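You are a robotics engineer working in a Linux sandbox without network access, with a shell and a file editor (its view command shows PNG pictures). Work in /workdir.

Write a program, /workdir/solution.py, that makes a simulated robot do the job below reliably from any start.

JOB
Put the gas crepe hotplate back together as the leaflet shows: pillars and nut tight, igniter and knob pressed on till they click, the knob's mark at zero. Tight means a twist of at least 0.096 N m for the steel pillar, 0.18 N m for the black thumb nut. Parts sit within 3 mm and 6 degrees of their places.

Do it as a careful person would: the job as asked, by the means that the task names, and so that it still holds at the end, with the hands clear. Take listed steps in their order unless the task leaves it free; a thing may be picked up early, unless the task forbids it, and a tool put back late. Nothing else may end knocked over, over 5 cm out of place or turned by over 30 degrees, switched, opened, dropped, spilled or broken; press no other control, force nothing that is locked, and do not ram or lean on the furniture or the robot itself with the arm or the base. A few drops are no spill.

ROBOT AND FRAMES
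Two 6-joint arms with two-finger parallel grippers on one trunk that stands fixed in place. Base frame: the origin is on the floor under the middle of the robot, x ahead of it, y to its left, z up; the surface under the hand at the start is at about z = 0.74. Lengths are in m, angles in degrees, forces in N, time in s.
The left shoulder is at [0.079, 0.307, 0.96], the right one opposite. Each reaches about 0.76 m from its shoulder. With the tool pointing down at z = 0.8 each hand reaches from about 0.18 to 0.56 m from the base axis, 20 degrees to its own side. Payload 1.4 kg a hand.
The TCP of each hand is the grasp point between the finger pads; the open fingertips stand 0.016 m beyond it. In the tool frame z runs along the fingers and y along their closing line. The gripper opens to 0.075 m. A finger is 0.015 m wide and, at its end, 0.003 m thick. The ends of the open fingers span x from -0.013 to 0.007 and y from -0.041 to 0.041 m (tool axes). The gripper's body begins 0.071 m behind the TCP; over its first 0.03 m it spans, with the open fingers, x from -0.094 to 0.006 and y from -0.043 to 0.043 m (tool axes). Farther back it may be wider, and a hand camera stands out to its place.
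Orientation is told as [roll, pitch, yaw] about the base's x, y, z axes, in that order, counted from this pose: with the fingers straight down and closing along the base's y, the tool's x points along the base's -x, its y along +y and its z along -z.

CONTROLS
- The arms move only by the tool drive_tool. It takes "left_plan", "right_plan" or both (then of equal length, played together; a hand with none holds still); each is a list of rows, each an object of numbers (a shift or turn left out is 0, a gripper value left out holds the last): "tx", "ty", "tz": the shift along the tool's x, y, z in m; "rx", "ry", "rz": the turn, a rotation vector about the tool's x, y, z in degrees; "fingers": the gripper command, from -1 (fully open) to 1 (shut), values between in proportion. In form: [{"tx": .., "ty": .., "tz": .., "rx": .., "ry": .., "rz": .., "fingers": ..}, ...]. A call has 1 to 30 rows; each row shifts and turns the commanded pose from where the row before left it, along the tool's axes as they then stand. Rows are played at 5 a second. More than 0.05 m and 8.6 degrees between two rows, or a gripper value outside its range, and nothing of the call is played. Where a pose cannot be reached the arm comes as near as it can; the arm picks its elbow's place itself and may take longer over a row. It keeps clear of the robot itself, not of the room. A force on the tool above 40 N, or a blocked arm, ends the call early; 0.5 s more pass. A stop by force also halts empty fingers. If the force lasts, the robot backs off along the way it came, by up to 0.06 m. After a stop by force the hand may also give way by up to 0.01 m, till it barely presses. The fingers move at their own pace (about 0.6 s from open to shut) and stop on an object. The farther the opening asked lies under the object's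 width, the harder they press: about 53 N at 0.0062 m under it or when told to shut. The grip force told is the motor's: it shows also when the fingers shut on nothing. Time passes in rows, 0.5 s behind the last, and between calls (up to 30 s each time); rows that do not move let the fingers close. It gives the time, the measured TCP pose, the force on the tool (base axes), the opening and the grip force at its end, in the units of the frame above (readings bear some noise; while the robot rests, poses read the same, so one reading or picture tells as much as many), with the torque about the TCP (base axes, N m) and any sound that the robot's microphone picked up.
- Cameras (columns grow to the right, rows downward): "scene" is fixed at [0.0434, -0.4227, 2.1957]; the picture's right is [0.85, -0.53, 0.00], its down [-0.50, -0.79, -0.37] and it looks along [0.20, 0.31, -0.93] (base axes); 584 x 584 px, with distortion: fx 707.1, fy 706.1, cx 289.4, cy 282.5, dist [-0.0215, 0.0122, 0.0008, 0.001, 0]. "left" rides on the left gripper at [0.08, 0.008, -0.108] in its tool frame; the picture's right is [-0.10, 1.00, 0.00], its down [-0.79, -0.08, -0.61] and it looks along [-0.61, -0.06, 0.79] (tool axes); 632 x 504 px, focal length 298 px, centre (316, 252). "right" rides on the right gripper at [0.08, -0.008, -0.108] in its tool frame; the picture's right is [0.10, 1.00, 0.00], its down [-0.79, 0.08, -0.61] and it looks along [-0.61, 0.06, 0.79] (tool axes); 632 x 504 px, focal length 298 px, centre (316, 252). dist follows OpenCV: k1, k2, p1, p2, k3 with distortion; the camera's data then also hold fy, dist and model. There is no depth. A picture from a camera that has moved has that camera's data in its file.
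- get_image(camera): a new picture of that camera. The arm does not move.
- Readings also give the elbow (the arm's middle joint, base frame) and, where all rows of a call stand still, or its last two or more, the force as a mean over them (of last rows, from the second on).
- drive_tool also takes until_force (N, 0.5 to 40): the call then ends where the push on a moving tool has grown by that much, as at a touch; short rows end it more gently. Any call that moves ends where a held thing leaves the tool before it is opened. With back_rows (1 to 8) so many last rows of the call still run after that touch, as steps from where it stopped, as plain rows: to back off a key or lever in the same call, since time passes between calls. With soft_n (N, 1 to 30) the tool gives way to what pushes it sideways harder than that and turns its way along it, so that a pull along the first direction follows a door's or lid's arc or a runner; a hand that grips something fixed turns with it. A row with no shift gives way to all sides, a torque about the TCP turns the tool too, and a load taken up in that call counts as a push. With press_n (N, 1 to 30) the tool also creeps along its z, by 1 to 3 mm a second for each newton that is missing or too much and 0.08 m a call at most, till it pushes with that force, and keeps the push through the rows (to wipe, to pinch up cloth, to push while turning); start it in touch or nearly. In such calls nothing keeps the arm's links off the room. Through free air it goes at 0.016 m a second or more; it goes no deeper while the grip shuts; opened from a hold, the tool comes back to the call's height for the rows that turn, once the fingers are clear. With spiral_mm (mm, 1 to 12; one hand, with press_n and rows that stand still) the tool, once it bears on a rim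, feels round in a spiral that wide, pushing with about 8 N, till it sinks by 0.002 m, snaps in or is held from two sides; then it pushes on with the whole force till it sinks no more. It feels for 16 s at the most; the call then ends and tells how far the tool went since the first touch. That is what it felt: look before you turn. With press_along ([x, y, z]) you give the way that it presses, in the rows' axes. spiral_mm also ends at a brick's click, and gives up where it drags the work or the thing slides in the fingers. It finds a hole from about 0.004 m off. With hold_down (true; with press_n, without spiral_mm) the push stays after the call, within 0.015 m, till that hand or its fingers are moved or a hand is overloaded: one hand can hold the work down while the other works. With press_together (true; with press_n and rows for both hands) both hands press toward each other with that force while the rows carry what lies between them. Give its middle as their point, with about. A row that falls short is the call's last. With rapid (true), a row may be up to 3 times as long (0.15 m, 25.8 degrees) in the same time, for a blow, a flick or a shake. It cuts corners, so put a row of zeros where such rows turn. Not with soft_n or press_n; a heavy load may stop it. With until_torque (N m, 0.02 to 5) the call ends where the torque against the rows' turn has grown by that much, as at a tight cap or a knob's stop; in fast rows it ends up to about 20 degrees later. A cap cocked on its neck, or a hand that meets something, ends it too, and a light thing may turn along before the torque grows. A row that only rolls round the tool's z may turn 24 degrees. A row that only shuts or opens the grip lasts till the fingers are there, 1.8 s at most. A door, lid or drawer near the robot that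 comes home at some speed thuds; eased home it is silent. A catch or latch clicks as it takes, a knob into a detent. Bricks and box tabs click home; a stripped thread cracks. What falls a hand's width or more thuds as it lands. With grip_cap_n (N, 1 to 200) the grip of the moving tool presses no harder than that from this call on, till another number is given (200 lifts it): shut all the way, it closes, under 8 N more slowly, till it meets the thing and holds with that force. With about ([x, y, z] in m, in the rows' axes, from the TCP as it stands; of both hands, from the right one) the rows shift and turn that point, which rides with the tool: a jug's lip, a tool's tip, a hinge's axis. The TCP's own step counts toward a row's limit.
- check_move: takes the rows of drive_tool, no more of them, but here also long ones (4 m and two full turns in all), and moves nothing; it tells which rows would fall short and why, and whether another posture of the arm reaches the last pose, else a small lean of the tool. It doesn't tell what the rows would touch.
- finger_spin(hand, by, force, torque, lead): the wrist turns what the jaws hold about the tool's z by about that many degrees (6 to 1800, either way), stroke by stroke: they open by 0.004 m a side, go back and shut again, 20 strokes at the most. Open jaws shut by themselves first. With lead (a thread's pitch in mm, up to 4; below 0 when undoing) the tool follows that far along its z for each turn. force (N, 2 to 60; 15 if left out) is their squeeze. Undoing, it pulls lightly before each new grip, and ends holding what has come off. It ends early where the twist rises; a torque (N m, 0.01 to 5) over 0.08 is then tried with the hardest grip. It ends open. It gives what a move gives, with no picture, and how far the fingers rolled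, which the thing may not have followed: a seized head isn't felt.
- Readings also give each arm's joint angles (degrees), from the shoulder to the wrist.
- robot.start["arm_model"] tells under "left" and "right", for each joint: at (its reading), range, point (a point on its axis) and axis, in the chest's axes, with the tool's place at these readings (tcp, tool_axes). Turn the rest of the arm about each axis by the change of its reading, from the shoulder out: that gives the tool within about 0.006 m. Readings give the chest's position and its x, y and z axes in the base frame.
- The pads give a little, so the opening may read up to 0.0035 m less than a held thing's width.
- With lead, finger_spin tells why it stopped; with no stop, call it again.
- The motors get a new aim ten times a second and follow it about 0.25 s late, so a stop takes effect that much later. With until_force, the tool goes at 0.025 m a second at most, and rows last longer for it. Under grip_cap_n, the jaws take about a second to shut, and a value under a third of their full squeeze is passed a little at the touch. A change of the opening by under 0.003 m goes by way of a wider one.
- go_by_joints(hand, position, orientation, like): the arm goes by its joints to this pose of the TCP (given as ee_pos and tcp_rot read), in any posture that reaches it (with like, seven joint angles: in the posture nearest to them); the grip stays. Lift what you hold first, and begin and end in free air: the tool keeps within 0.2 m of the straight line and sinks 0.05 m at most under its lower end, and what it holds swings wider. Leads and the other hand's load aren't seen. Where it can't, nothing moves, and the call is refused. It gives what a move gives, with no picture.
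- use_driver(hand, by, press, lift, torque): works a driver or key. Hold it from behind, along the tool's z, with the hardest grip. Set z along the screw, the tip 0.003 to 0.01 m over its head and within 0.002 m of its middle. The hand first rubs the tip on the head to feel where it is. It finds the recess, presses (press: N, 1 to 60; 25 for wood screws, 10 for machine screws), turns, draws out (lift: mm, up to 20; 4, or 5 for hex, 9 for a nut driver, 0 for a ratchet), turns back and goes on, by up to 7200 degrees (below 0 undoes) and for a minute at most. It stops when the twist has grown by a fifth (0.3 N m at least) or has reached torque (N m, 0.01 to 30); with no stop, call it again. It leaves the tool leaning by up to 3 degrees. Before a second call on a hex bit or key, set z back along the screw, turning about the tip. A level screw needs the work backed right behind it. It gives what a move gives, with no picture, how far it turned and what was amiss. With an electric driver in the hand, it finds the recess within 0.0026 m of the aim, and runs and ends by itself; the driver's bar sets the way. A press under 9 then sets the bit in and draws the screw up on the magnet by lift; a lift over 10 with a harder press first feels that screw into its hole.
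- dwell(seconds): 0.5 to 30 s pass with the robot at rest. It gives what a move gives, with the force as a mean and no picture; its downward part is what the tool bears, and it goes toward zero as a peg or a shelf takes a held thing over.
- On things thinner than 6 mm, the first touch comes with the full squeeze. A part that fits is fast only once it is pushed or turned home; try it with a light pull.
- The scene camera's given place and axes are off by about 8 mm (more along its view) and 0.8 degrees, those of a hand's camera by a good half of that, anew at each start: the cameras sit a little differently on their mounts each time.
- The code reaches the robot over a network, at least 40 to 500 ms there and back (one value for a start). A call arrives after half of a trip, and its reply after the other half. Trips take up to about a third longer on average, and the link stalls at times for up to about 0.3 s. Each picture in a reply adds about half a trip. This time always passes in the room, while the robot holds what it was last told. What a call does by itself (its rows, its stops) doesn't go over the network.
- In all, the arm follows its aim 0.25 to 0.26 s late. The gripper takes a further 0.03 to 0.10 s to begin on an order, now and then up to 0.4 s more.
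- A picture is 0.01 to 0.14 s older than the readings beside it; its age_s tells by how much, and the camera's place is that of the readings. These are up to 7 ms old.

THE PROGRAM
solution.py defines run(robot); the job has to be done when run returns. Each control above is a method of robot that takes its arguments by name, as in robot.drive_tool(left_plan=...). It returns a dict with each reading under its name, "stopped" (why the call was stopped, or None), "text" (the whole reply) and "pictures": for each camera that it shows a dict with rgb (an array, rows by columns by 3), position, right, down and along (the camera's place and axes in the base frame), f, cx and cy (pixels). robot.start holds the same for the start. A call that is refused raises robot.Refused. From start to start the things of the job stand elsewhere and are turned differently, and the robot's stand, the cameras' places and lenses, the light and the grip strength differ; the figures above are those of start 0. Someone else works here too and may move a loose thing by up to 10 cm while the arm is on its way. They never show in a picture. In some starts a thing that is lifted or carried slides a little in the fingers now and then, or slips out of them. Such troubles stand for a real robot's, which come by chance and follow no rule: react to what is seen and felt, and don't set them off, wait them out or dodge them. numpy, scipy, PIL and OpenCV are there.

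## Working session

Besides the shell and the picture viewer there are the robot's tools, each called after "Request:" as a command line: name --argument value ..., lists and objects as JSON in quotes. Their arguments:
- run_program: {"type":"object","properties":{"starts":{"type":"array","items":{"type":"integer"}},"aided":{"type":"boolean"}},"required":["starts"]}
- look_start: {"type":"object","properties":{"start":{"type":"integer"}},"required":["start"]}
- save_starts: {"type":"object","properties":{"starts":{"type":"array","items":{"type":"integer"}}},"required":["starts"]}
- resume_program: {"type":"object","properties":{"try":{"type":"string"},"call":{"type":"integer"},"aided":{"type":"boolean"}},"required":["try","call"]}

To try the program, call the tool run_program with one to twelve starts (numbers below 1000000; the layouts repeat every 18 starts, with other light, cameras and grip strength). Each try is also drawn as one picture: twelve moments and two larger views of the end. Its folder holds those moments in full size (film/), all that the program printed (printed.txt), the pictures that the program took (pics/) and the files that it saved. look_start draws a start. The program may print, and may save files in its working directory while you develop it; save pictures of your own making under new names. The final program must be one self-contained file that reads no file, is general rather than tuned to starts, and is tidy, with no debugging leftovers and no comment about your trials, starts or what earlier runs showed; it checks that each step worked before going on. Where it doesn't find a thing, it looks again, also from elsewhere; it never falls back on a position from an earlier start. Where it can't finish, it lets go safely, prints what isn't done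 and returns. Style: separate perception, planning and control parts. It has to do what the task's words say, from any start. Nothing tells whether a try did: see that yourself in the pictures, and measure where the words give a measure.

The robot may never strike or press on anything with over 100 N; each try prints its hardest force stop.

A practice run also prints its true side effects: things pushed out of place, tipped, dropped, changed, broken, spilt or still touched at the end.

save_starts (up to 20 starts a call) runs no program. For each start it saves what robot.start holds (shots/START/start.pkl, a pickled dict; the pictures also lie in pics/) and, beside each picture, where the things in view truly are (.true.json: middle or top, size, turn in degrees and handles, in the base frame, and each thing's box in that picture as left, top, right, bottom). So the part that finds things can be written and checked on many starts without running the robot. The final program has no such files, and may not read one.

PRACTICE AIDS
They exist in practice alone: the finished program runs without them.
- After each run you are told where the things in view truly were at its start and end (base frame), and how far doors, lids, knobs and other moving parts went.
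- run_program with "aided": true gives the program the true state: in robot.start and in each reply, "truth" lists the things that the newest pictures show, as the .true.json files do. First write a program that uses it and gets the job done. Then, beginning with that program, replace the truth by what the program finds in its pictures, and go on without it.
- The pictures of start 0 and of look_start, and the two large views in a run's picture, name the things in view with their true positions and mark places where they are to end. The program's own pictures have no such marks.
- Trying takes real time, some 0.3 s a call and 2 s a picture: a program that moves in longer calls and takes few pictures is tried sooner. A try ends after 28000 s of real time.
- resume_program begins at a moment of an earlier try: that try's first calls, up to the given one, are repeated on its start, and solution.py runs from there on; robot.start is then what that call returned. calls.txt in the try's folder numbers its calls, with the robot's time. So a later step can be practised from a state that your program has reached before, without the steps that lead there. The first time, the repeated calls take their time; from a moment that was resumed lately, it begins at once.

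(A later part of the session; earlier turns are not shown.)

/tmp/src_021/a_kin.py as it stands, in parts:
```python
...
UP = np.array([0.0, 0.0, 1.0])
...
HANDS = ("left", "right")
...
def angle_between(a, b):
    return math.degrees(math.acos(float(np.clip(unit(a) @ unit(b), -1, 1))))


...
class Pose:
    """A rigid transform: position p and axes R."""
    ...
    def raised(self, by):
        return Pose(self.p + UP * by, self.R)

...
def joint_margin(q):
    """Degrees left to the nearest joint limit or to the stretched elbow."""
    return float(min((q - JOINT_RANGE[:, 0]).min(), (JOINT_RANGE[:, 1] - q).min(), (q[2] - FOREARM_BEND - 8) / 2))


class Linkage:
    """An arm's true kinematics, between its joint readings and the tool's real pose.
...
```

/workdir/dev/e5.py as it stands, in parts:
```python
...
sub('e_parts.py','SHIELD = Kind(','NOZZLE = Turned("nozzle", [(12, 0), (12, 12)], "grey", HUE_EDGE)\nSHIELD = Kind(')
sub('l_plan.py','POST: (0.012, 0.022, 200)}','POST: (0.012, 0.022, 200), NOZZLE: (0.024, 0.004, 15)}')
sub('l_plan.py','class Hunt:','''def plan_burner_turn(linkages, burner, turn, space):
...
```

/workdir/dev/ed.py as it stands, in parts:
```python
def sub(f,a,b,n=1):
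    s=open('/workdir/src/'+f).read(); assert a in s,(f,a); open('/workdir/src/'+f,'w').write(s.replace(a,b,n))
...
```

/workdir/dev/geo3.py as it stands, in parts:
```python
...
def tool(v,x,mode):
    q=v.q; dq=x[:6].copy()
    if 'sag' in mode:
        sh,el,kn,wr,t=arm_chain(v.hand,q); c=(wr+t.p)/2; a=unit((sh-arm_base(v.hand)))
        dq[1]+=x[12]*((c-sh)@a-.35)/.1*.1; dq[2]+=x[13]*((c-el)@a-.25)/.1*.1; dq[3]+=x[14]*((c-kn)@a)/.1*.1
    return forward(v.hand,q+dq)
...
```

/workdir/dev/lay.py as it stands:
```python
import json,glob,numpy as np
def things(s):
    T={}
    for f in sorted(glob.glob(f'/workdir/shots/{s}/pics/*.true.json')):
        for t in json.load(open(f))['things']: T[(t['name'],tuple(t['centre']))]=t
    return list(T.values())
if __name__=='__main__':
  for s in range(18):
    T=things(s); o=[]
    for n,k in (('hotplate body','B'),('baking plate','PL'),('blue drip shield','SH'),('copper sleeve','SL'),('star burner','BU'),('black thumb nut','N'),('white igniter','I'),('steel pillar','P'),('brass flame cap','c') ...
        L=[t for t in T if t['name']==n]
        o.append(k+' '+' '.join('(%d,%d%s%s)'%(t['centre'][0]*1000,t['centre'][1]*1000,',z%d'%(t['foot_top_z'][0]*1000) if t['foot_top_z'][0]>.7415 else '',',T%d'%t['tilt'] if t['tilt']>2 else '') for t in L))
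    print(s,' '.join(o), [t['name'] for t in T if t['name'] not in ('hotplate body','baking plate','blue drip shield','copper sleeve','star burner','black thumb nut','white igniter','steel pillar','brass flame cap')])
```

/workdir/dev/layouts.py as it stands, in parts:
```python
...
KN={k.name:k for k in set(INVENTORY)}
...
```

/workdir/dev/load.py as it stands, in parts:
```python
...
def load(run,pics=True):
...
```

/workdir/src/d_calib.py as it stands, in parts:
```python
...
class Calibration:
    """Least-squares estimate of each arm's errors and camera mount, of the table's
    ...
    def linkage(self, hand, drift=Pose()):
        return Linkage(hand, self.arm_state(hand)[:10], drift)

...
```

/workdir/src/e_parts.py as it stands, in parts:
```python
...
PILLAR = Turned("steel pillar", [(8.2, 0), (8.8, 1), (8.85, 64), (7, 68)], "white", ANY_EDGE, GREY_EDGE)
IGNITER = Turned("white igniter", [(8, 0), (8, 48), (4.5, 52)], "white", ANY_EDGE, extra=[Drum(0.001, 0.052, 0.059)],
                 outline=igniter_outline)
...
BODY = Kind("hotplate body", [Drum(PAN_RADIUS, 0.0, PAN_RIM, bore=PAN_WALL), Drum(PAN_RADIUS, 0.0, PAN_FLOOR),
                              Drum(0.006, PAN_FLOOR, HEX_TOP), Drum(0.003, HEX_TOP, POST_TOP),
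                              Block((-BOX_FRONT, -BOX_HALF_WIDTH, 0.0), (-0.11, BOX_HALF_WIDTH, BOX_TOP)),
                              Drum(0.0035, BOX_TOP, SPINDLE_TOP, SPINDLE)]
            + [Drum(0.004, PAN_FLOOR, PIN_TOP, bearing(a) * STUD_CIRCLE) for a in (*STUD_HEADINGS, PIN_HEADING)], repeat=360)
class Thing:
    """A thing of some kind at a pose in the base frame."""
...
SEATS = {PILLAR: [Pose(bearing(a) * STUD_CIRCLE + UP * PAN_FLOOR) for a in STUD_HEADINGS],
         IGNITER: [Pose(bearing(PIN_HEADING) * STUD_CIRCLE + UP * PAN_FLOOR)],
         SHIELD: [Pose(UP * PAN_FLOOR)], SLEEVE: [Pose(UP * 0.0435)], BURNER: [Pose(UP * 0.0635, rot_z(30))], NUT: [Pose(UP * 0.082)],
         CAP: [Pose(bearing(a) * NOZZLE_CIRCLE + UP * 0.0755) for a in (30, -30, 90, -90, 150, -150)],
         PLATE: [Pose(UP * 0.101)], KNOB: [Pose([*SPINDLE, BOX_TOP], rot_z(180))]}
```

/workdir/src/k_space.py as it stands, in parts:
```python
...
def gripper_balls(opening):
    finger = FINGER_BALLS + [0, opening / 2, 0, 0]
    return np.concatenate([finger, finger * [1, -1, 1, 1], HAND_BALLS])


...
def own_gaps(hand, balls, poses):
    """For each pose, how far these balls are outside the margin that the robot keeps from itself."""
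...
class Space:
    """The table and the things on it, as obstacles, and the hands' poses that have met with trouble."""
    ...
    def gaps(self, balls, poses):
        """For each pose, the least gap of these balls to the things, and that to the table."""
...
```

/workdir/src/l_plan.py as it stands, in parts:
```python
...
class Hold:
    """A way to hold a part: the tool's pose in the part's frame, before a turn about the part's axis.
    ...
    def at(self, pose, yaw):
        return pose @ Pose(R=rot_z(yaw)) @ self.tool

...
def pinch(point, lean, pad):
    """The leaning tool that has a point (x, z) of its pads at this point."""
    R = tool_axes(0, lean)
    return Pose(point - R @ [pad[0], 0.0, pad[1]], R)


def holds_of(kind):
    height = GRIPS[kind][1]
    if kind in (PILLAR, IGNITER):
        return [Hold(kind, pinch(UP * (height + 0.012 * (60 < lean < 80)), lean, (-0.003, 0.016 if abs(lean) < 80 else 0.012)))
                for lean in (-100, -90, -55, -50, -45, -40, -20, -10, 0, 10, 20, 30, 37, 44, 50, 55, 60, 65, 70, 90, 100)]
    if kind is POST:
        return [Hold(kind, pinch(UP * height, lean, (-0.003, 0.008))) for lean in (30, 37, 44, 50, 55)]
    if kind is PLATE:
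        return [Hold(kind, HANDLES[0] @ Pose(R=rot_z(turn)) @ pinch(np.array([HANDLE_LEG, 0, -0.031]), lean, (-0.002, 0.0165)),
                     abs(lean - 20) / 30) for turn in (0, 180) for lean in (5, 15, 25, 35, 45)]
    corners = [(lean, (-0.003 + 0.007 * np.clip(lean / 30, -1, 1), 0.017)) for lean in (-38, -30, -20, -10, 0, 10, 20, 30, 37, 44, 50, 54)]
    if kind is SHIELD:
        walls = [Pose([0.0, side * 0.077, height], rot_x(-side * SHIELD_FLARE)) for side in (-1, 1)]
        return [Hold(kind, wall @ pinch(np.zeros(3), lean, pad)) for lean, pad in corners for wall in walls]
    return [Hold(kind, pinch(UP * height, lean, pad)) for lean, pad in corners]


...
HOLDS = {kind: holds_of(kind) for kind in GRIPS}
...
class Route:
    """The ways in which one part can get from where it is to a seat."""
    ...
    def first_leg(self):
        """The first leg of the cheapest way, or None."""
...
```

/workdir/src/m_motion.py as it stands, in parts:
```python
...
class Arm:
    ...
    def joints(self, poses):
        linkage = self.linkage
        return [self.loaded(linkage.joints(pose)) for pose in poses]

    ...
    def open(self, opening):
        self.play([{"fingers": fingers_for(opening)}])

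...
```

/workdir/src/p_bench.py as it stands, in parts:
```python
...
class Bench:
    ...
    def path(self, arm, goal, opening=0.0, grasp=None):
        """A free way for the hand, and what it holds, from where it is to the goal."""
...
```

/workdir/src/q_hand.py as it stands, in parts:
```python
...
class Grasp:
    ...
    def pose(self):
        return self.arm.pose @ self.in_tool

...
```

```bash
cd /workdir/dev; cat layouts.py; (python3 p14.py all 0 1 2 3 4 5 6 7 8 > /tmp/o1 & python3 p14.py all 9 10 11 12 13 14 15 16 17 > /tmp/o2; wait); cat /tmp/o1 /tmp/o2
```

```text
from common import *
import pickle,glob
from lay import things as shot_things
KN={k.name:k for k in set(INVENTORY)}
def layout(n):
    f=[g for g in sorted(glob.glob('/workdir/runs/01[56]_start*/found.pkl')) if int(g.split('start')[1].split('/')[0])%18==n][0]
    d=pickle.load(open(f,'rb')); F=[Thing(KN[t[0]],Pose(t[1],t[2])) for t in d[2]]
    for t in F:
        if t.pose.tilt<45: t.pose=Pose([*t.pose.p[:2],d[0][2]+(BOARD_TOP if t.pose.p[2]-d[0][2]>.007 else 0)],rot_z(t.pose.yaw))
    return Pose(d[0],d[1]),F,d
if __name__=='__main__':
    for n in (1,4,6,10,11,17):
        b,F,d=layout(n); T=shot_things(n); tb=[t for t in T if t['name']=='hotplate body'][0]
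        Rt=rot_z(tb['yaw']+90); G=b@Pose(np.r_[tb['centre'][:2],.74]+Rt@[.0185,0,0],Rt).inv()
        print(n,' '.join('%s %.2f[%.0f]'%(f.kind.name.split()[-1][:3],t[3],1000*min([length(G.apply(u['centre'])-f.middle) for u in T if u['name']==f.kind.name],default=-.001)) for f,t in zip(F,d[2])))
0 pil:l10/10(0.3)[140@20,100@37] pil:l0/0(0.0)[200@0,115@30] pil:Ll30/60(6.2)>l0/0(0.0)[200@0,200@0] ign:l10/10(1.1) shi:r8/8(1.1) sle:r44/44(5.9)>l0/0(0.3) bur:r20/20(0.7) nut:r10/10(0.3)[200@0,145@20] cap:l10/10(0.5) cap:l10/10(0.2) cap:l0/0(0.0) cap:r0/0(0.0) cap:r10/10(0.2) cap:r0/0(0.0) pla:l18/18(0.9) kno:l0/0(1.6) 39s
1 pil:l0/0(0.0)[200@10,50@50] pil:l0/0(0.0)[200@0,75@50] pil:l0/0(0.0)[200@0,200@10] ign:l10/10(1.1) shi:l8/8(1.1) sle:r37/37(4.1) bur:r37/37(2.3) nut:l50/50(6.7)>l0/0(0.1)[200@0,70@37] cap:l0/0(0.0) cap:l20/20(1.0) cap:l0/0(0.0) cap:l0/0(0.0) cap:l20/20(1.5) cap:l10/10(0.2) pla:l18/18(0.9) kno:l0/0(1.9) 23s
2 pil:l70/70(49.0)[-,-] pil:l30/30(2.1)[95@37,40@50] pil:l20/20(5.6)>r30/30(2.4)[50@50,85@37] ign:l30/30(3.5) shi:r45/45(4.4) sle:r50/50(13.9) bur:r50/50(4.3) nut:r50/50(13.3)[50@50,55@54] cap:l54/54(20.8) cap:NONE cap:l44/44(8.0) cap:r44/44(8.2) cap:r0/0(6.3)>l37/37(3.8) cap:r37/37(3.9) pla:l46/46(5.1) kno:l20/20(1.4) 27s
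3 pil:l44/44(8.0)[60@44,55@50] pil:l0/0(0.0)[200@10,85@37] pil:l20/20(1.2)[105@30,200@10] ign:Ll0/0(8.3)>l45/45(7.1)>l10/10(1.3) shi:r8/8(1.1) sle:rD57/57(9.8)>r54/54(10.5)>l30/30(1.8) bur:r30/30(1.6) nut:r50/50(8.1)>l20/20(1.5)[105@30,95@37] cap:l30/30(1.7) cap:r37/37(3.8) cap:l30/30(1.6) cap:r20/20(1.2) cap:r20/20(1.5) cap:r10/10(0.6) pla:l36/36(3.2) kno:l0/0(0.4) 66s
4 pil:l37/37(3.8)[70@37,95@37] pil:l0/0(0.0)[200@0,145@20] pil:l20/20(0.9)[115@30,200@0] ign:l0/0(1.1) shi:r8/8(1.1) sle:r30/30(2.4) bur:r10/10(0.6) nut:r20/20(0.8)[135@30,165@20] cap:r54/54(10.6)>l20/20(1.1) cap:r20/20(0.7) cap:l0/0(0.0) cap:r0/0(0.0) cap:r54/54(9.4)>r0/0(0.0) cap:r0/0(0.0) pla:l18/18(0.9) kno:l0/0(0.4) 35s
5 pil:l0/0(0.0)[200@0,70@37] pil:l10/10(0.2)[200@0,95@37] pil:l0/0(0.0)[200@0,200@0] ign:l20/20(2.1) shi:l8/8(1.1) sle:l0/0(0.4) bur:r30/30(1.5) nut:r20/20(1.0)[200@0,120@30] cap:l0/0(0.0) cap:r30/30(1.6) cap:l20/20(0.7) cap:l38/38(2.6) cap:r30/30(1.8) cap:r20/20(0.8) pla:l18/18(0.9) kno:l0/0(3.3)>r10/10(0.8) 23s
6 pil:l0/0(0.1)[165@20,20@50] pil:l0/0(0.0)[200@0,55@50] pil:l0/0(0.0)[200@0,145@30] ign:l10/10(1.1) shi:l8/8(1.1) sle:r10/10(3.0)>l0/0(0.3) bur:l30/30(1.5) nut:r50/50(6.6)>l0/0(0.1)[200@0,75@44] cap:l44/44(5.7)>l0/0(0.0) cap:l20/20(0.9) cap:l20/20(0.7) cap:l0/0(0.0) cap:r0/0(2.5)>l0/0(0.0) cap:r30/30(1.6) pla:l18/18(0.9) kno:l10/10(0.9) 45s
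7 pil:l10/10(0.4)[140@30,75@37] pil:l0/0(0.0)[200@0,100@30] pil:l0/0(0.0)[200@0,200@0] ign:Ll11/10(9.9)>l45/45(6.9)>l10/10(1.1) shi:l8/8(1.1) sle:r20/20(1.2) bur:r20/20(0.8) nut:r37/37(4.3)[200@0,130@30] cap:l38/38(3.0) cap:r20/20(1.1) cap:l20/20(1.0) cap:l0/0(0.0) cap:r10/10(0.3) cap:r30/30(1.6) pla:l18/18(0.9) kno:l20/20(3.5)>l0/0(0.4) 48s
8 pil:l50/50(13.1)[35@50,20@55] pil:Ll3/0(8.3)>l45/45(4.7)[165@20,80@44] pil:Ll25/65(8.7)>r10/10(0.4)[85@37,140@30] ign:l20/20(1.6) shi:r45/45(4.4) sle:r37/37(4.1) bur:r37/37(2.3) nut:l30/30(2.5)[85@37,85@44] cap:r20/20(7.7)>l37/37(4.2) cap:r44/44(8.0) cap:r0/0(4.1)>l30/30(1.6) cap:r30/30(1.7) cap:r30/30(1.8) cap:r37/37(3.9) pla:l36/36(3.2) kno:l0/0(0.6) 54s
9 pil:r30/30(3.4)[85@44,85@37] pil:l0/0(0.0)[200@0,135@20] pil:Ll18/65(8.5)>r0/0(0.0)[110@30,200@0] ign:l0/0(1.1) shi:r8/8(1.1) sle:r0/0(0.5) bur:r20/20(0.7) nut:r37/37(4.1)[125@30,160@20] cap:r30/30(1.6) cap:r20/20(0.8) cap:l0/0(0.1) cap:r0/0(0.0) cap:r0/0(0.0) cap:r0/0(0.0) pla:l18/18(0.9) kno:l0/0(0.4) 29s
10 pil:l30/30(1.8)[85@37,55@44] pil:l0/0(0.0)[200@0,95@37] pil:l10/10(0.2)[150@20,200@10] ign:l0/0(1.1) shi:r8/8(1.1) sle:r37/37(4.1) bur:r30/30(1.5) nut:r30/30(1.6)[160@20,115@37] cap:r37/37(4.0) cap:l30/30(1.6) cap:r0/0(2.5)>l0/0(0.0) cap:r10/10(0.3) cap:r44/44(5.7)>l0/0(0.0) cap:r10/10(0.3) pla:l18/18(0.9) kno:l0/0(0.4) 34s
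11 pil:l20/20(0.7)[130@30,75@37] pil:l0/0(0.0)[200@0,100@30] pil:l0/0(0.0)[200@0,200@0] ign:l10/10(1.1) shi:r8/8(1.1) sle:l10/10(1.1) bur:r20/20(0.8) nut:r44/44(5.9)>l0/0(0.1)[200@0,130@30] cap:l30/30(1.6) cap:l20/20(0.7) cap:l10/10(0.2) cap:r0/0(0.0) cap:r10/10(0.2) cap:r10/10(0.2) pla:l18/18(0.9) kno:l20/20(1.6) 27s
12 pil:l10/10(0.2)[155@20,15@65] pil:l0/0(0.0)[200@0,55@50] MISSING ign:l10/10(1.1) shi:r13/13(1.9) sle:l0/0(0.3) bur:l20/20(0.7) nut:r0/0(2.6)>l0/0(0.1)[200@0,70@44] cap:l0/0(0.0) cap:l10/10(0.8) cap:l0/0(0.0) cap:lD48/48(9.9)>l50/50(8.3)>l0/0(0.0) cap:l0/0(0.0) cap:l0/0(0.0) pla:l18/18(1.0) kno:l20/20(1.3) 43s
13 pil:r37/37(3.8)[15@55,90@44] pil:l10/10(0.4)[145@30,150@20] pil:l0/0(2.5)>r0/0(0.0)[55@44,200@0] ign:r20/20(1.6) shi:r8/8(1.1) sle:r10/10(0.8) bur:r50/50(4.1) nut:rD57/57(11.3)>r50/50(7.3)>r10/10(0.4)[80@44,135@20] cap:r30/30(1.6) cap:r30/30(1.6) cap:r20/20(1.0) cap:r0/0(0.0) cap:r0/0(0.0) cap:r0/0(0.1) pla:l27/27(1.5) kno:l0/0(0.4) 39s
14 pil:l30/30(1.6)[100@30,65@44] pil:l0/0(0.0)[200@0,85@37] pil:Ll10/10(8.5)>l45/45(3.3)[200@10,200@10] ign:l10/10(1.1) shi:r38/38(3.4) sle:r30/30(1.8) bur:r30/30(1.5) nut:r30/30(1.6)[200@10,115@37] cap:l10/10(0.5) cap:r30/30(1.7) cap:r54/54(10.8)>l0/0(0.0) cap:l10/10(0.4) cap:l0/0(0.0) cap:r10/10(0.3) pla:l18/18(0.9) kno:l0/0(0.5) 38s
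15 pil:l44/44(8.1)[60@50,40@50] pil:l0/0(0.0)[200@10,85@37] pil:l30/30(2.1)[100@37,170@20] ign:Ll35/55(10.5)>l10/10(1.3) shi:r8/8(1.1) sle:rD65/65(10.5)>r54/54(10.4)>l30/30(1.8) bur:r30/30(2.0) nut:rD53/53(9.5)>r44/44(7.4)>l30/30(1.6)[105@37,90@37] cap:l37/37(3.8) cap:r37/37(4.0) cap:l20/20(0.9) cap:r30/30(1.6) cap:r30/30(1.6) cap:r20/20(0.7) pla:l27/27(1.6) kno:l0/0(0.4) 41s
16 pil:l30/30(2.9)[75@37,-] pil:l0/0(0.0)[200@0,35@65] pil:l0/0(0.0)[200@10,90@37] ign:l0/0(1.1) shi:r50/50(6.8) sle:rD57/57(9.6)>r50/50(7.3)>l0/0(0.6) bur:r54/54(4.8) nut:r44/44(6.7)>l10/10(0.3)[160@20,45@54] cap:l20/20(1.3) cap:l30/30(3.1) cap:l0/0(0.0) cap:r10/10(3.1)>l10/10(0.4) cap:l0/0(0.1) cap:l30/30(2.3) pla:l36/36(3.2) kno:l20/20(1.3) 31s
17 pil:l0/0(6.3)>r37/37(3.8)[15@55,85@44] pil:l10/10(0.3)[135@20,145@20] pil:l0/0(2.5)>r0/0(0.0)[55@44,200@0] ign:r20/20(1.6) shi:r8/8(1.1) sle:r50/50(8.4)>r10/10(1.0) bur:r10/10(0.6) nut:r30/30(1.6)[85@44,145@30] cap:r30/30(1.6) cap:r30/30(1.6) cap:r20/20(0.9) cap:r0/0(0.2) cap:r0/0(0.0) cap:r0/0(0.1) pla:l27/27(1.5) kno:l0/0(0.4) 39s
```

```bash
cd /workdir/dev; grep -n "igniter\|!!\|examine\|ends" ../runs/021_start133/trace.txt | cut -c1-200 | head -40; cat > p18.py <<'E'
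from layouts import *
import time
L={h:Linkage(h,np.zeros(10)) for h in HANDS}
def lean(T): return round(angle_between(T.R[:,2],-UP))
d=pickle.load(open(f'/workdir/runs/{sys.argv[1]}/found.pkl','rb')); F=[Thing(KN[t[0]],Pose(t[1],t[2])) for t in d[2]]; b=Pose(d[0],d[1])
C=Calibration(); C.x=d[4]; C.body_slot=33; L={h:C.linkage(h) for h in HANDS}
F=[t for t in F if t.kind is not PILLAR]
for t in F: print(t.kind.name,t.pose.p,round(t.pose.tilt),round(t.pose.yaw))
th=[t for t in F if t.kind is IGNITER][0]; print(th.pose.p,th.pose.R[:,2],th.middle,b.p)
R=Route(L,th,b@SEATS[IGNITER][0],Space(b.p[2],F+[Thing(BODY,b)]),d[3])
for h in HANDS:
    print(h,[(round(angle_between(hd.tool.R[:,2],-UP)),R.picks[h][k].min().round(1)) for k,hd in enumerate(HOLDS[IGNITER]) if np.isfinite(R.picks[h][k].min())])
g=R.first_leg(); print(g and (g.hand,g.cost,g.goal.p))
sp=R.space
for k,hd in enumerate(HOLDS[IGNITER]):
  for yaw in (0,180):
    T=hd.at(th.pose,yaw)
    if lean(T)<72:
        gap,floor=sp.gaps(gripper_balls(hd.opening),[T.raised(z) for z in (0,.02,.045)])
        print(k,yaw,lean(T),round(joint_margin(L['left'].joints(T)),1),np.round(gap*1000,1),np.round(floor*1000,1),np.round(own_gaps('left',gripper_balls(hd.opening),[T])*1000,1))
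E
python3 p18.py 021_start133; cat ../src/k_space.py
```

```text
4:75 170s ends [30.39, 58.73] [0.0, 1.0] [240.4 295.  749.1] [1.  0.2 0. ] 
5:75 170s examine tru [-0.3  0.5  0.5] T90 Y102 z-2 90.06282765018588 #1
6:75 170s examine tru [-0.3  0.5  0.5] T90 Y102 z-2 90.06282765018588 #2
7:75 170s examine tru [-0.3  0.5  0.5] T90 Y102 z-2 90.06282765018588 #3
8:75 170s examine tru [-0.3  0.5  0.5] T90 Y102 z-2 90.06282765018588 #4
96:215 640s search white igniter 0.13 [259.8 299.7 747.9] 90.23372392363831 0.8394190213674646 tru [-0.2  1.2 -0.8] T90 Y102 z-2 
97:220 651s !! the left arm stopped: stopped in row 6 (left hand): the arm was blocked; the commanded pose is now the measured one 
99:235 677s search white igniter 0.13 [259.5 299.5 748.5] 89.90744911547684 0.7174554749553628 tru [-0.3  1.9 -0.1] T90 Y102 z-2 
100:243 697s ends [55.16, 1.88] [1.0, 0.0] [231.6 293.2 748.7] [-1.  -0.2  0. ] 
101:243 697s examine tru [0.6 2.2 0.1] T90 Y102 z-2 89.26346445124061 #23
102:243 697s examine tru [0.6 2.2 0.1] T90 Y102 z-2 89.26346445124061 #24
103:243 697s examine tru [0.6 2.2 0.1] T90 Y102 z-2 89.26346445124061 #25
104:243 697s examine tru [0.6 2.2 0.1] T90 Y102 z-2 89.26346445124061 #26
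105:249 710s search white igniter 0.13 [259.5 299.4 748.6] 90.0857457766266 0.8443366790090173 tru [-0.3  2.5 -0. ] T90 Y102 z-2 
106:257 729s ends [48.22, 11.76] [1.0, 0.0] [231.6 293.1 748.8] [-1.  -0.2  0. ] 
107:257 729s examine tru [ 74.2 315.1   0.2] T90 Y102 z-2 89.7272757030694 #27
108:257 729s examine tru [ 74.2 315.1   0.2] T90 Y102 z-2 89.7272757030694 #28
109:257 729s examine tru [ 74.2 315.1   0.2] T90 Y102 z-2 89.7272757030694 #29
110:257 729s examine tru [ 74.2 315.1   0.2] T90 Y102 z-2 89.7272757030694 #30
111:257 729s !! no white igniter is within reach 
115:290 790s search white igniter 0.13 [259.8 299.1 749. ] 90.0824018146425 0.8830778995171741 tru [-0.4  0.2  0.4] T90 Y102 z-2 
116:298 805s ends [52.86, 9.9] [1.0, 0.0] [231.1 293.2 749.2] [-1.  -0.2  0. ] 
117:298 805s examine tru [-0.3  0.3  0.6] T90 Y102 z-2 89.30191893840274 #31
118:298 805s examine tru [-0.3  0.3  0.6] T90 Y102 z-2 89.30191893840274 #32
119:298 805s examine tru [-0.3  0.3  0.6] T90 Y102 z-2 89.30191893840274 #33
120:298 805s examine tru [-0.3  0.3  0.6] T90 Y102 z-2 89.30191893840274 #34
121:298 805s == white igniter left False  cost 12.4 lean 11/10 [260.  299.2 748.9] [465.5  74.8 748.6] 
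132:316 856s == white igniter left True  cost 4.0 lean 25/65 [465.5  74.8 748.6]  
166:363 969s !! a blue drip shield is not where it was 
237:452 1196s !! a blue drip shield does not go on 
311:564 1445s !! the right arm stopped: stopped in row 13 (right hand): the held thing left the tool; the commanded pose is now the measured one 
492:815 2122s !! a brass flame cap does not go on 
550:889 2309s !! a brass flame cap does not go on 
556:903 2341s !! the left arm stopped: stopped in row 2 (left hand): the force on the tool passed its limit at 44 N (the readings are from after the stop); the commanded pose is now the measured one 
596:968 2486s !! a brass flame cap is not where it was 
597:1074 2669s !! a brass flame cap is not to be found 
leaflet [0.677  0.2372 0.7405] 0 -2
baking plate [0.4842 0.3502 0.7405] 0 7
blue drip shield [ 0.4239 -0.1926  0.7405] 0 0
star burner [ 0.32   -0.3743  0.7405] 0 15
peg board [0.2738 0.3931 0.7405] 0 10
copper sleeve [ 0.4519 -0.3592  0.7405] 0 0
black thumb nut [ 0.6837 -0.1411  0.7405] 0 0
gas knob [0.2321 0.172  0.7405] 0 126
white igniter [0.2597 0.299  0.749 ] 90 40
brass flame cap [ 0.2752 -0.0937  0.7405] 0 0
brass flame cap [ 0.3089 -0.2168  0.7405] 0 0
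brass flame cap [0.2296 0.0419 0.7405] 0 0
brass flame cap [ 0.5604 -0.1048  0.7405] 0 0
brass flame cap [ 0.647  -0.2701  0.7405] 0 0
brass flame cap [0.6211 0.0977 0.7405] 0 0
[0.2597 0.299  0.749 ] [-0.9793 -0.2024 -0.0011] [0.2308 0.2931 0.749 ] [0.4506 0.0736 0.7405]
left []
right []
None
0 180 10 35.8 [12.6 26.  30. ] [ 1.7 21.7 46.7] [-5.4]
1 180 0 25.9 [16.5 27.6 30. ] [ 3. 23. 48.] [-19.1]
2 180 35 -7.9 [26.1 30.  30. ] [ 3. 23. 48.] [-55.3]
3 180 40 -12.6 [26.5 30.  30. ] [ 2.6 22.6 47.6] [-62.3]
4 180 45 -18.3 [27. 30. 30.] [ 2.1 22.1 47.1] [-69.]
5 180 50 -72.9 [27.5 30.  30. ] [ 1.7 21.7 46.7] [-76.5]
6 180 70 -151.1 [29.8 30.  30. ] [-40.7 -20.7   4.3] [-69.]
10 0 70 17.9 [30. 30. 30.] [-42.3 -22.3   2.7] [-63.6]
11 0 60 5.1 [28.9 30.  30. ] [-20.4  -0.4  24.6] [-88.8]
12 0 53 -3.5 [28.2 30.  30. ] [-4.8 15.2 40.2] [-88.]
13 0 46 -12.6 [27.5 30.  30. ] [ 1.6 21.6 46.6] [-71.5]
14 0 40 -44.5 [27. 30. 30.] [ 2.2 22.2 47.2] [-75.8]
15 0 35 -64.4 [26.6 30.  30. ] [ 2.7 22.7 47.7] [-78.6]
16 0 30 -54.2 [26.3 30.  30. ] [ 3.2 23.2 48.2] [-76.6]
17 0 25 -20.1 [30. 30. 30.] [ 3.8 23.8 48.8] [-75.1]
18 0 20 -27.5 [30. 30. 30.] [ 4.4 24.4 49.4] [-66.6]
19 0 0 -45.8 [25.2 28.2 30. ] [ 3. 23. 48.] [-43.3]
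20 0 10 -49.6 [23.9 28.4 30. ] [ 1.9 21.9 46.9] [-25.]
# ======================================================================================
# Planning: free space, paths and places to look from
# ======================================================================================

FAR, OWN_MARGIN, LEAST_BEND = 0.03, 0.02, 34.0
SIGHT_LINE = np.array([-math.sin(math.radians(20)), 0.0, math.cos(math.radians(20))])


def finger_balls():
    """Balls (x, y, z, radius) that fill one finger, y counted from its pad."""
    balls = []
    for z, thickness in ((16, 3), (9, 3.6), (1, 4.6), (-9, 6), (-20, 9.5), (-33, 14), (-48, 19), (-64, 23)):
        r = thickness / 2
        front, back = 6 - 0.04 * z - r, -12 - 0.66 * (16 - z) + r
        balls += [(x, r, z, r) for x in np.linspace(back, front, 2 + int((front - back) / max(7, thickness)))]
    return np.array(balls) / 1000


def hand_balls():
    """Balls that fill the gripper's body, its rail, the camera on its bracket and the wrist."""
    balls = [(x, y, z, 18) for x in (-76, -55, -33, -12) for y in (-25, 0, 25) for z in (-89, -115, -140)]
    balls += [(x, y, -84, 13) for x in (-70, -45, -20, 0) for y in (-52, 52)]
    balls += [(x, y, z, 12) for x, z in ((83, -112), (70, -126)) for y in (-18, -6, 6, 18)]
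    balls += [(48, 0, -135, 14), (24, 0, -140, 16), (-44, 0, -170, 40), (-44, 0, -215, 40)]
    return np.array(balls) / 1000


FINGER_BALLS, HAND_BALLS = finger_balls(), hand_balls()


def gripper_balls(opening):
    finger = FINGER_BALLS + [0, opening / 2, 0, 0]
    return np.concatenate([finger, finger * [1, -1, 1, 1], HAND_BALLS])


def load_balls(kind, in_tool):
    """Balls round a held thing, in the tool's frame."""
    if isinstance(kind, Turned):
        points, radius = np.outer(np.linspace(0.005, kind.height - 0.005, 5), UP), kind.radius
    else:
        points, radius = np.array([bearing(a) * r * kind.radius for a in range(0, 360, 12) for r in (0.3, 0.6, 0.95)]), 0.008
    return np.c_[in_tool.apply(points), np.full(len(points), radius)]


def rest_pose(hand):
    yaw = 40 * SIDE[hand]
    return Pose(arm_base(hand) + bearing(yaw) * 0.24 + UP * 0.02, tool_axes(yaw))


# What each hand can meet of the robot itself: the deck, the upper arms, and the other hand at rest.
DECK = Block(*DECK_CORNERS)
OWN_PARTS = {hand: [DECK, Drum(0.1, 0.96, 1.3, rest_pose(OTHER[hand]).p)] + [Drum(0.06, 0.86, 1.3, arm_base(side)) for side in HANDS]
             for hand in HANDS}


def own_gaps(hand, balls, poses):
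    """For each pose, how far these balls are outside the margin that the robot keeps from itself."""
    points = np.array([pose.apply(balls[:, :3]) for pose in poses])
    gaps, near = np.full(len(poses), FAR), points[..., 0].min(1) < 0.4
    if near.any():
        gaps[near] = (np.min([solid.distance(points[near]) for solid in OWN_PARTS[hand]], 0) - balls[:, 3]).min(1) - OWN_MARGIN
    return gaps


class Space:
    """The table and the things on it, as obstacles, and the hands' poses that have met with trouble."""

    def __init__(self, table, things, shunned=()):
        self.table, self.things, self.shunned = table, list(things), shunned

    def without(self, *things):
        return Space(self.table, [t for t in self.things if t not in things], self.shunned)

    def troubles(self, hand, pose):
        return sum(who == hand and length(other.p - pose.p) < 0.1 and np.trace(other.R.T @ pose.R) > 2.85 for who, other in self.shunned)

    def gaps(self, balls, poses):
        """For each pose, the least gap of these balls to the things, and that to the table."""
        points = np.array([pose.apply(balls[:, :3]) for pose in poses])
        radii = np.broadcast_to(balls[:, 3], points.shape[:2])
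        gaps, above = np.full(radii.shape, FAR), points[..., 2] - radii - self.table
        for thing in self.things:
            if thing.pose.tilt < 45:
                near = ((above < thing.pose.p[2] - self.table + thing.kind.height + FAR)
                        & (np.hypot(*np.moveaxis(points[..., :2] - thing.pose.p[:2], -1, 0)) - radii < thing.kind.radius + FAR))
            else:
                near = np.linalg.norm(points - thing.middle, axis=-1) - radii < thing.kind.height + FAR
            if near.any():
                gaps[near] = np.minimum(gaps[near], thing.distance(points[near]) - radii[near])
        return gaps.min(1), above.min(1)

    def clearance(self, balls, poses):
        return float(np.min(self.gaps(balls, poses)))


def within_reach(linkage, pose, anchor=None):
    """The pose, drawn in as far as the elbow needs and pushed out from the robot's own parts.

    No more is asked of it than holds for the anchor, a pose from which it was raised."""
    hand, balls = linkage.hand, gripper_balls(0.04)
    bend = min(LEAST_BEND, linkage.joints(anchor)[2] - 0.1) if anchor else LEAST_BEND
    gap = min(0.0, own_gaps(hand, balls, [anchor])[0] - 1e-4) if anchor else 0.0
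    for _ in range(100):
        if linkage.joints(pose)[2] < bend:
            pose = pose.shifted(unit((arm_base(hand) - pose.p) * [1, 1, 0]) * 0.001)
        elif own_gaps(hand, balls, [pose])[0] < gap:
            pose = pose.shifted([0.002, 0.0, 0.0])
        else:
            break
    return pose


def between(linkage, first, last):
    """Poses along the straight way in joint space."""
    a, b = clamped(linkage.joints(first)), clamped(linkage.joints(last))
    count = 2 + int(np.max(np.abs(b - a) * [1, 1, 1, 0.5, 0.5, 0.3]) / 1.5)
    return [linkage.pose(a + (b - a) * t) for t in np.linspace(0, 1, count)]


def column(linkage, pose, height, step=0.025):
    """Poses from this one up to a height, as straight as the arm allows."""
    rises = np.linspace(0, height - pose.p[2], 2 + int(max(height - pose.p[2], 0) / step))[1:]
    return [within_reach(linkage, pose.raised(rise), pose if rise < 0.04 else None) for rise in rises if rise > 0.001]


def crossings(linkage, first, last):
    """Ways from one pose to another: the straight one, then ways that swing out from the robot's chest."""
    yield [first, last]
    middle = linkage.pose(clamped((linkage.joints(first) + linkage.joints(last)) / 2))
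    for out in (0.05, 0.1) if middle.p[0] < 0.35 else ():
        yield [first, middle.shifted([out, 0.0, 0.0]), last]


def stays_clear(space, balls, poses):
    """Whether the later poses come no nearer to any thing than the first one is, or than is safe."""
    gaps = space.gaps(balls, poses)[0]
    return gaps.min() > min(gaps[0], 0.006) - 0.003


def plan_path(linkage, start, goal, space, balls, margin=0.018):
    """Up, across and down again, at the lowest height that keeps the margins; it halts at the corners. None if there is no way."""
    best, best_room = None, -math.inf
    for height in min(start.p[2], goal.p[2]) + np.arange(0, 0.3, 0.015):
        up, down = column(linkage, start, height), column(linkage, goal, height)
        if not stays_clear(space, balls, [goal] + down):
            break
        for way in crossings(linkage, ([start] + up)[-1], ([goal] + down)[-1]):
            poses = [pose for a, b in zip(way, way[1:]) for pose in between(linkage, a, b)]
            own, gap = own_gaps(linkage.hand, balls, poses), space.clearance(balls, poses)
            room = min(gap - margin, own.min() - min(own[0], own[-1], 0.0) + 0.003)
            if room > best_room and gap > 0.004:
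                best, best_room = up + up[-1:] + way[1:-1] + down[-1:] + down[::-1] + [goal], room
            if room >= 0:
                return best
    return best


def plan_look(linkage, target, distance, space, earlier=(), steep=1.0, floor=0.0, side=None):
    """A tool pose whose camera sees the target from about that distance, unlike the earlier poses, and if it can from a side."""
    hand, balls, options = linkage.hand, gripper_balls(MAX_OPENING), []
    toward, others = heading(target - arm_base(hand)), [linkage.joints(pose) for pose in earlier]
    leans, turns = (range(-40, 45, 10), range(-75, 76, 15)) if side is None else (range(-60, 45, 10), range(-105, 106, 15))
    for scale, lean, turn in itertools.product((1, 1.25, 1.55, 1.9, 2.4, 3.0), leans, turns):
        R = tool_axes(toward + turn, lean)
        pose = Pose(target - R @ (SIGHT_LINE * distance * scale + MOUNT[hand].p), R)
        q = linkage.joints(pose)
        if joint_margin(q) > 5 and q[2] > LEAST_BEND and pose.p[2] > space.table + floor:
            likeness = max((1 - min(length((q - other) * [1, 1, 1, 1, 1, 0.6]) / 55, 1) for other in others), default=0)
            slant = ((lean + 10) / 50) ** 2 if side is None else (angle_between(-R @ SIGHT_LINE, side) / 30) ** 2
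            options.append((2 * math.log(scale) + steep * slant + 0.2 * (turn / 75) ** 2 + 3 * likeness, pose))
    for _, pose in sorted(options, key=lambda option: option[0]):
        sight = np.linspace(pose.apply(MOUNT[hand].p), target + [-0.01, 0.0, 0.0], 20)
        if (own_gaps(hand, balls, [pose])[0] > 0.005 and DECK.distance(sight).min() > 0 and space.clearance(balls, [pose]) > 0.025
                and space.clearance(balls, [pose] + column(linkage, pose, space.table + 0.2)) > 0.015):
            return pose
    return None
```

```bash
cd /workdir/dev; cat > /tmp/e1.py <<'E'
import sys; sys.path.insert(0,'/workdir/dev')
from ed import *
sub('l_plan.py','''        return [Hold(kind, pinch(UP * (height + 0.012 * (60 < lean < 80)), lean, (-0.003, 0.016 if abs(lean) < 80 else 0.012)))
                for lean in (-100, -90, -55, -50, -45, -40, -20, -10, 0, 10, 20, 30, 37, 44, 50, 55, 60, 65, 70, 90, 100)]''',
'''        leans = (-120, -110, -100, -90, -55, -50, -45, -40, -20, -10, 0, 10, 20, 30, 37, 44, 50, 55, 60, 65, 70, 90, 100, 110, 120)
        tips = np.interp(np.abs(leans), (70, 90, 100, 120), (0.016, 0.012, 0.012, 0.015))
        return [Hold(kind, pinch(UP * (height + 0.012 * (60 < lean < 80)), lean, (-0.003, tip))) for lean, tip in zip(leans, tips)]''')
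E
python3 /tmp/e1.py; python3 p18.py 021_start133 | tail -28 | head -12; cat ../src/m_motion.py ../src/g_track.py
```

```text
brass flame cap [ 0.647  -0.2701  0.7405] 0 0
brass flame cap [0.6211 0.0977 0.7405] 0 0
[0.2597 0.299  0.749 ] [-0.9793 -0.2024 -0.0011] [0.2308 0.2931 0.749 ] [0.4506 0.0736 0.7405]
left [(120, np.float64(2.0)), (110, np.float64(0.3))]
right []
('left', np.float64(8.957135380658116), array([0.4053, 0.5855, 0.7485]))
0 180 30 35.6 [ 3.5 21.6 30. ] [ 2.4 22.4 47.4] [38.6]
1 180 20 45.9 [ 8.2 24.3 30. ] [ 2.1 22.1 47.1] [15.4]
2 180 10 35.8 [12.6 26.  30. ] [ 1.7 21.7 46.7] [-5.4]
3 180 0 25.9 [16.5 27.6 30. ] [ 3. 23. 48.] [-19.1]
4 180 35 -7.9 [26.1 30.  30. ] [ 3. 23. 48.] [-55.3]
5 180 40 -12.6 [26.5 30.  30. ] [ 2.6 22.6 47.6] [-62.3]
# ======================================================================================
# Control: moving the arms
# ======================================================================================

ROW_SHIFT, ROW_TURN, ROW_JOINT, ROWS_PER_CALL = 0.045, 8.4, 10.0, 30
ROW_KEYS = ("tx", "ty", "tz", "rx", "ry", "rz")
STIFFNESS = np.radians([80.0, 80.0, 80.0, 10.0, 10.0, 10.0])
DITHER = np.array([0.3, 0.8, -0.7, 0.6, 0.6, 0.5])


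class Setback(Exception):
    """A step did not work out; it may be tried again."""


class Short(Setback):
    """An arm did not get as far as it was told to."""


class Blocked(Setback):
    """No free way was found, and nothing has moved."""


def fingers_for(opening):
    return float(np.clip(1 - 2 * opening / MAX_OPENING, -1, 1))


def strain(hand, q, force, point):
    """How far beyond q the joints must aim to exert a force at a point (tool frame), in degrees."""
    here = forward(hand, q).apply(point)
    levers = np.array([forward(hand, q + d).apply(point) - here for d in np.eye(6) * 0.01]) / math.radians(0.01)
    return levers @ force / STIFFNESS


class Arm:
    """One arm. All poses given to it and told by it are true ones, corrected by the calibration.

    The joints stick within a few tenths of a degree of their aim. A fading dither leaves them in
    the middle of that play, where the readings also tell where the aim is."""

    def __init__(self, robot, hand, calibration):
        self.robot, self.hand, self.calibration = robot, hand, calibration
        self.load, self.drift, self.sounds = None, Pose(), ""
        self.absorb(robot.start)
        self.aim = self.q

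    def absorb(self, reply):
        self.reply = reply
        self.q = inverse(self.hand, read_pose(reply, self.hand))
        self.opening, self.squeezing = reply[self.hand + "_width"], reply[self.hand + "_gripper_force"] > 5
        self.sounds += str(reply.get("heard", ""))
        return reply

    @property
    def linkage(self):
        return self.calibration.linkage(self.hand, self.drift)

    @property
    def pose(self):
        return self.linkage.pose(self.q)

    def rows(self, joints, shift=ROW_SHIFT, turn=ROW_TURN):
        """Rows that lead the aim through these joint angles; the aim is taken to follow them."""
        rows = []
        for goal in map(clamped, joints):
            for count in itertools.count(1 + int(np.abs(goal - self.aim).max() / ROW_JOINT)):
                chain = [forward(self.hand, self.aim + (goal - self.aim) * k / count) for k in range(count + 1)]
                steps = [a.inv() @ b for a, b in zip(chain, chain[1:])]
                if all(length(step.p) <= shift and length(vec_of(step.R)) <= turn for step in steps):
                    break
            rows += [dict(zip(ROW_KEYS, map(float, np.r_[step.p, vec_of(step.R)]))) for step in steps]
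            self.aim = goal
        return rows

    def play(self, rows, **options):
        for first in range(0, len(rows), ROWS_PER_CALL):
            try:
                reply = self.absorb(self.robot.drive_tool(**{self.hand + "_plan": rows[first:first + ROWS_PER_CALL]}, **options))
            except self.robot.Refused as refusal:
                reply = {"stopped": str(refusal)}
            short = [reply[key] for key in reply if "out of reach" in key]
            if reply["stopped"] or short:
                self.aim = self.q
                raise (Setback if reply["stopped"] else Short)(f"the {self.hand} arm stopped: {reply['stopped'] or short[0]}")

    def joints(self, poses):
        linkage = self.linkage
        return [self.loaded(linkage.joints(pose)) for pose in poses]

    def loaded(self, q):
        return q if self.load is None else q + strain(self.hand, q, *self.load)

    def move(self, *poses, opening=None, shift=ROW_SHIFT, turn=ROW_TURN, rest=0, **options):
        rows = self.rows(self.joints(poses), shift, turn) + [{} for _ in range(rest)]
        if opening is not None:
            rows[0]["fingers"] = fingers_for(opening)
        self.play(rows, **options)

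    @staticmethod
    def dither(q):
        """The nearer the elbow is to straight, the less shoulder and elbow may shake without it reading as a force."""
        share = np.clip((q[2] - FOREARM_BEND) / 34, 0.3, 1)
        return DITHER * [1, share, share, 1, 1, 1]

    def settle(self, *poses, within=0.9, tries=3, shake=1.0, opening=None, **pace):
        """Moves in free air through these poses and brings the tool exactly to the last."""
        joints = self.joints(poses)
        for attempt in range(tries):
            dither = self.dither(joints[-1]) * shake
            fading = [joints[-1] + dither * size * (-1) ** k for k, size in enumerate(np.linspace(1, 0.25, 8))]
            rows = self.rows(joints, **pace) + self.rows(fading + joints[-1:])
            if opening is not None:
                rows[0]["fingers"], opening = fingers_for(opening), None
            self.play(rows)
            self.aim, joints = self.aim + (self.loaded(self.q) - self.aim) * (0.6 if attempt else 0.9), joints[-1:]
            if length(poses[-1].minus(self.pose) * [1, 1, 0.4, 1, 1, 0.5]) < within:
                break

    def creep(self, *poses, shake=0.6, rest=0, **options):
        """A slow move through close poses; a steady dither keeps the joints from sticking."""
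        joints = self.joints(poses)
        shaken = [q + self.dither(q) * shake * (-1) ** k for k, q in enumerate(joints)]
        self.play(self.rows(shaken + joints[-1:]) + [{} for _ in range(rest)], **options)

    def turn(self, *poses, torque):
        """Turns what the fingers hold through these poses. Tells whether it resisted with this torque."""
        try:
            self.move(*poses, until_torque=torque)
        except Setback as stop:
            dbg("turn stop", str(stop)[22:80])  #DBG
            if self.opening < 0.003 or not any(words in str(stop) for words in ("torque grew", "left the tool")):
                raise
            return True
        return False

    def regrip(self, *poses, opening, force):
        """Opens the fingers, moves through these poses and shuts them again."""
        self.play([{"fingers": fingers_for(opening)}] + self.rows(self.joints(poses)) + [{}, {}, {"fingers": 1.0}], grip_cap_n=force)

    def twist(self, point):  #DBG
        force, moment = (np.array(self.reply[self.hand + key]) for key in ("_wrist_force", "_moment"))  #DBG
        return float((moment + np.cross(self.pose.p - point, force))[2])  #DBG

    def relax(self):
        """Takes all strain off the tool where it is."""
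        self.load = None
        self.play(self.rows([self.q], shift=0.004))

    def grip(self, force):
        self.play([{"fingers": 1.0}], grip_cap_n=force)

    def open(self, opening):
        self.play([{"fingers": fingers_for(opening)}])

    def picture(self):
        reply = self.robot.get_image(camera=self.hand)
        self.sounds += str(reply.get("heard", ""))
        view = self.calibration.place_view(View(reply["pictures"][self.hand], self.hand, self.opening))
        view.camera = self.drift @ view.camera
        return view
# ======================================================================================
# Perception: following one part from picture to picture
# ======================================================================================

SWELL, SWELL_CHANGE, USUAL_SWELL = 0.2, 0.12, {CAP: 0.3, BURNER: -0.3}


class Track(Thing):
    """A thing with the covariance of its shift (mm) and turn (degrees), about its middle and along its own axes.

    A seventh unknown tells by how many pixels its picture is swollen, so that its size is not taken for nearness."""

    def __init__(self, kind, pose, covariance=None, swell=None):
        super().__init__(kind, pose)
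        self.covariance = np.diag([1e-4] * 6 + [SWELL ** 2]) if covariance is None else covariance
        self.swell, self.agree, self.count, self.surprise = USUAL_SWELL.get(kind, 0.05) if swell is None else swell, 0.0, 0, 0.0

    @property
    def frame(self):
        return Pose(self.middle, self.pose.R)

    @property
    def share(self):
        """How much of its outline lay on edges in the last view."""
        return self.agree / (self.count + 3)

    def at(self, pose):
        return Track(self.kind, pose, self.covariance, self.swell)

    def loosened(self, spread, pivot=None):
        """The track after a chance shift and turn, about a pivot and along its axes."""
        there = self.frame.inv() @ (pivot or Pose(self.middle))
        J = np.stack([(there @ Pose().nudged(d) @ there.inv()).minus(Pose()) / 0.01 for d in np.eye(6) * 0.01], 1) * spread
        more = np.pad(J @ J.T, (0, 1)) + np.diag([0] * 6 + [SWELL_CHANGE ** 2])
        return Track(self.kind, self.pose, self.covariance + more, self.swell)

    def fitted(self, view, others=(), reaches=(4, 3, 2), guesses=0):
        """The track after this view. For a thing that may be far off, the fit also starts from the best of so many guesses."""
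        root, frame, to_camera = np.linalg.cholesky(self.covariance), self.frame, view.camera.inv()
        from_frame, starts = frame.inv() @ self.pose, np.zeros((1, 7))

        def moved(z):
            return frame @ Pose().nudged(root[:6] @ z) @ from_frame

        def fit(start):
            sight = view, lambda eye: unhidden(self.kind.outline(eye), moved(start), eye, others), lambda z: to_camera @ moved(z)
            z, information, agree, count = fit_edges([sight], start, 0, np.ones(7), reaches, 0.9, lambda z: self.swell + root[6] @ z)
            after = Track(self.kind, moved(z), root @ np.linalg.inv(information + np.eye(7)) @ root.T, self.swell + root[6] @ z)
            after.agree, after.count, after.surprise = agree, count, length(z)
            return after

        if guesses:
            tried = np.random.default_rng(0).normal(size=(guesses, 7)) * 1.3
            eye = self.pose.inv().apply(view.camera.p)
            scores = placement_scores(view, unhidden(self.kind.outline(eye), self.pose, eye, others), [to_camera @ moved(z) for z in tried], 3)
            starts = np.r_[starts, tried[np.argsort(-scores)[:4]]]
        return max(map(fit, starts), key=lambda after: after.share - 0.01 * after.surprise ** 2)

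    def pixels_from(self, other, view):
        """How far its outline lies from that of another track in a view, at the most."""
        outline = self.kind.outline(self.pose.inv().apply(view.camera.p))
        uv, normal = edge_normals(view, outline.moved(view.camera.inv() @ self.pose))
        return np.abs(((view.project(other.pose.apply(outline.points)) - uv) * normal).sum(1)).max()

    @property
    def foot_covariance(self):
        """That of its foot's place on the level plane, in square mm."""
        lever = np.radians(np.cross(np.eye(3), -UP * self.kind.height * 500)).T
        J = self.pose.R[:2] @ np.c_[np.eye(3), lever, np.zeros(3)]
        return J @ self.covariance @ J.T
```

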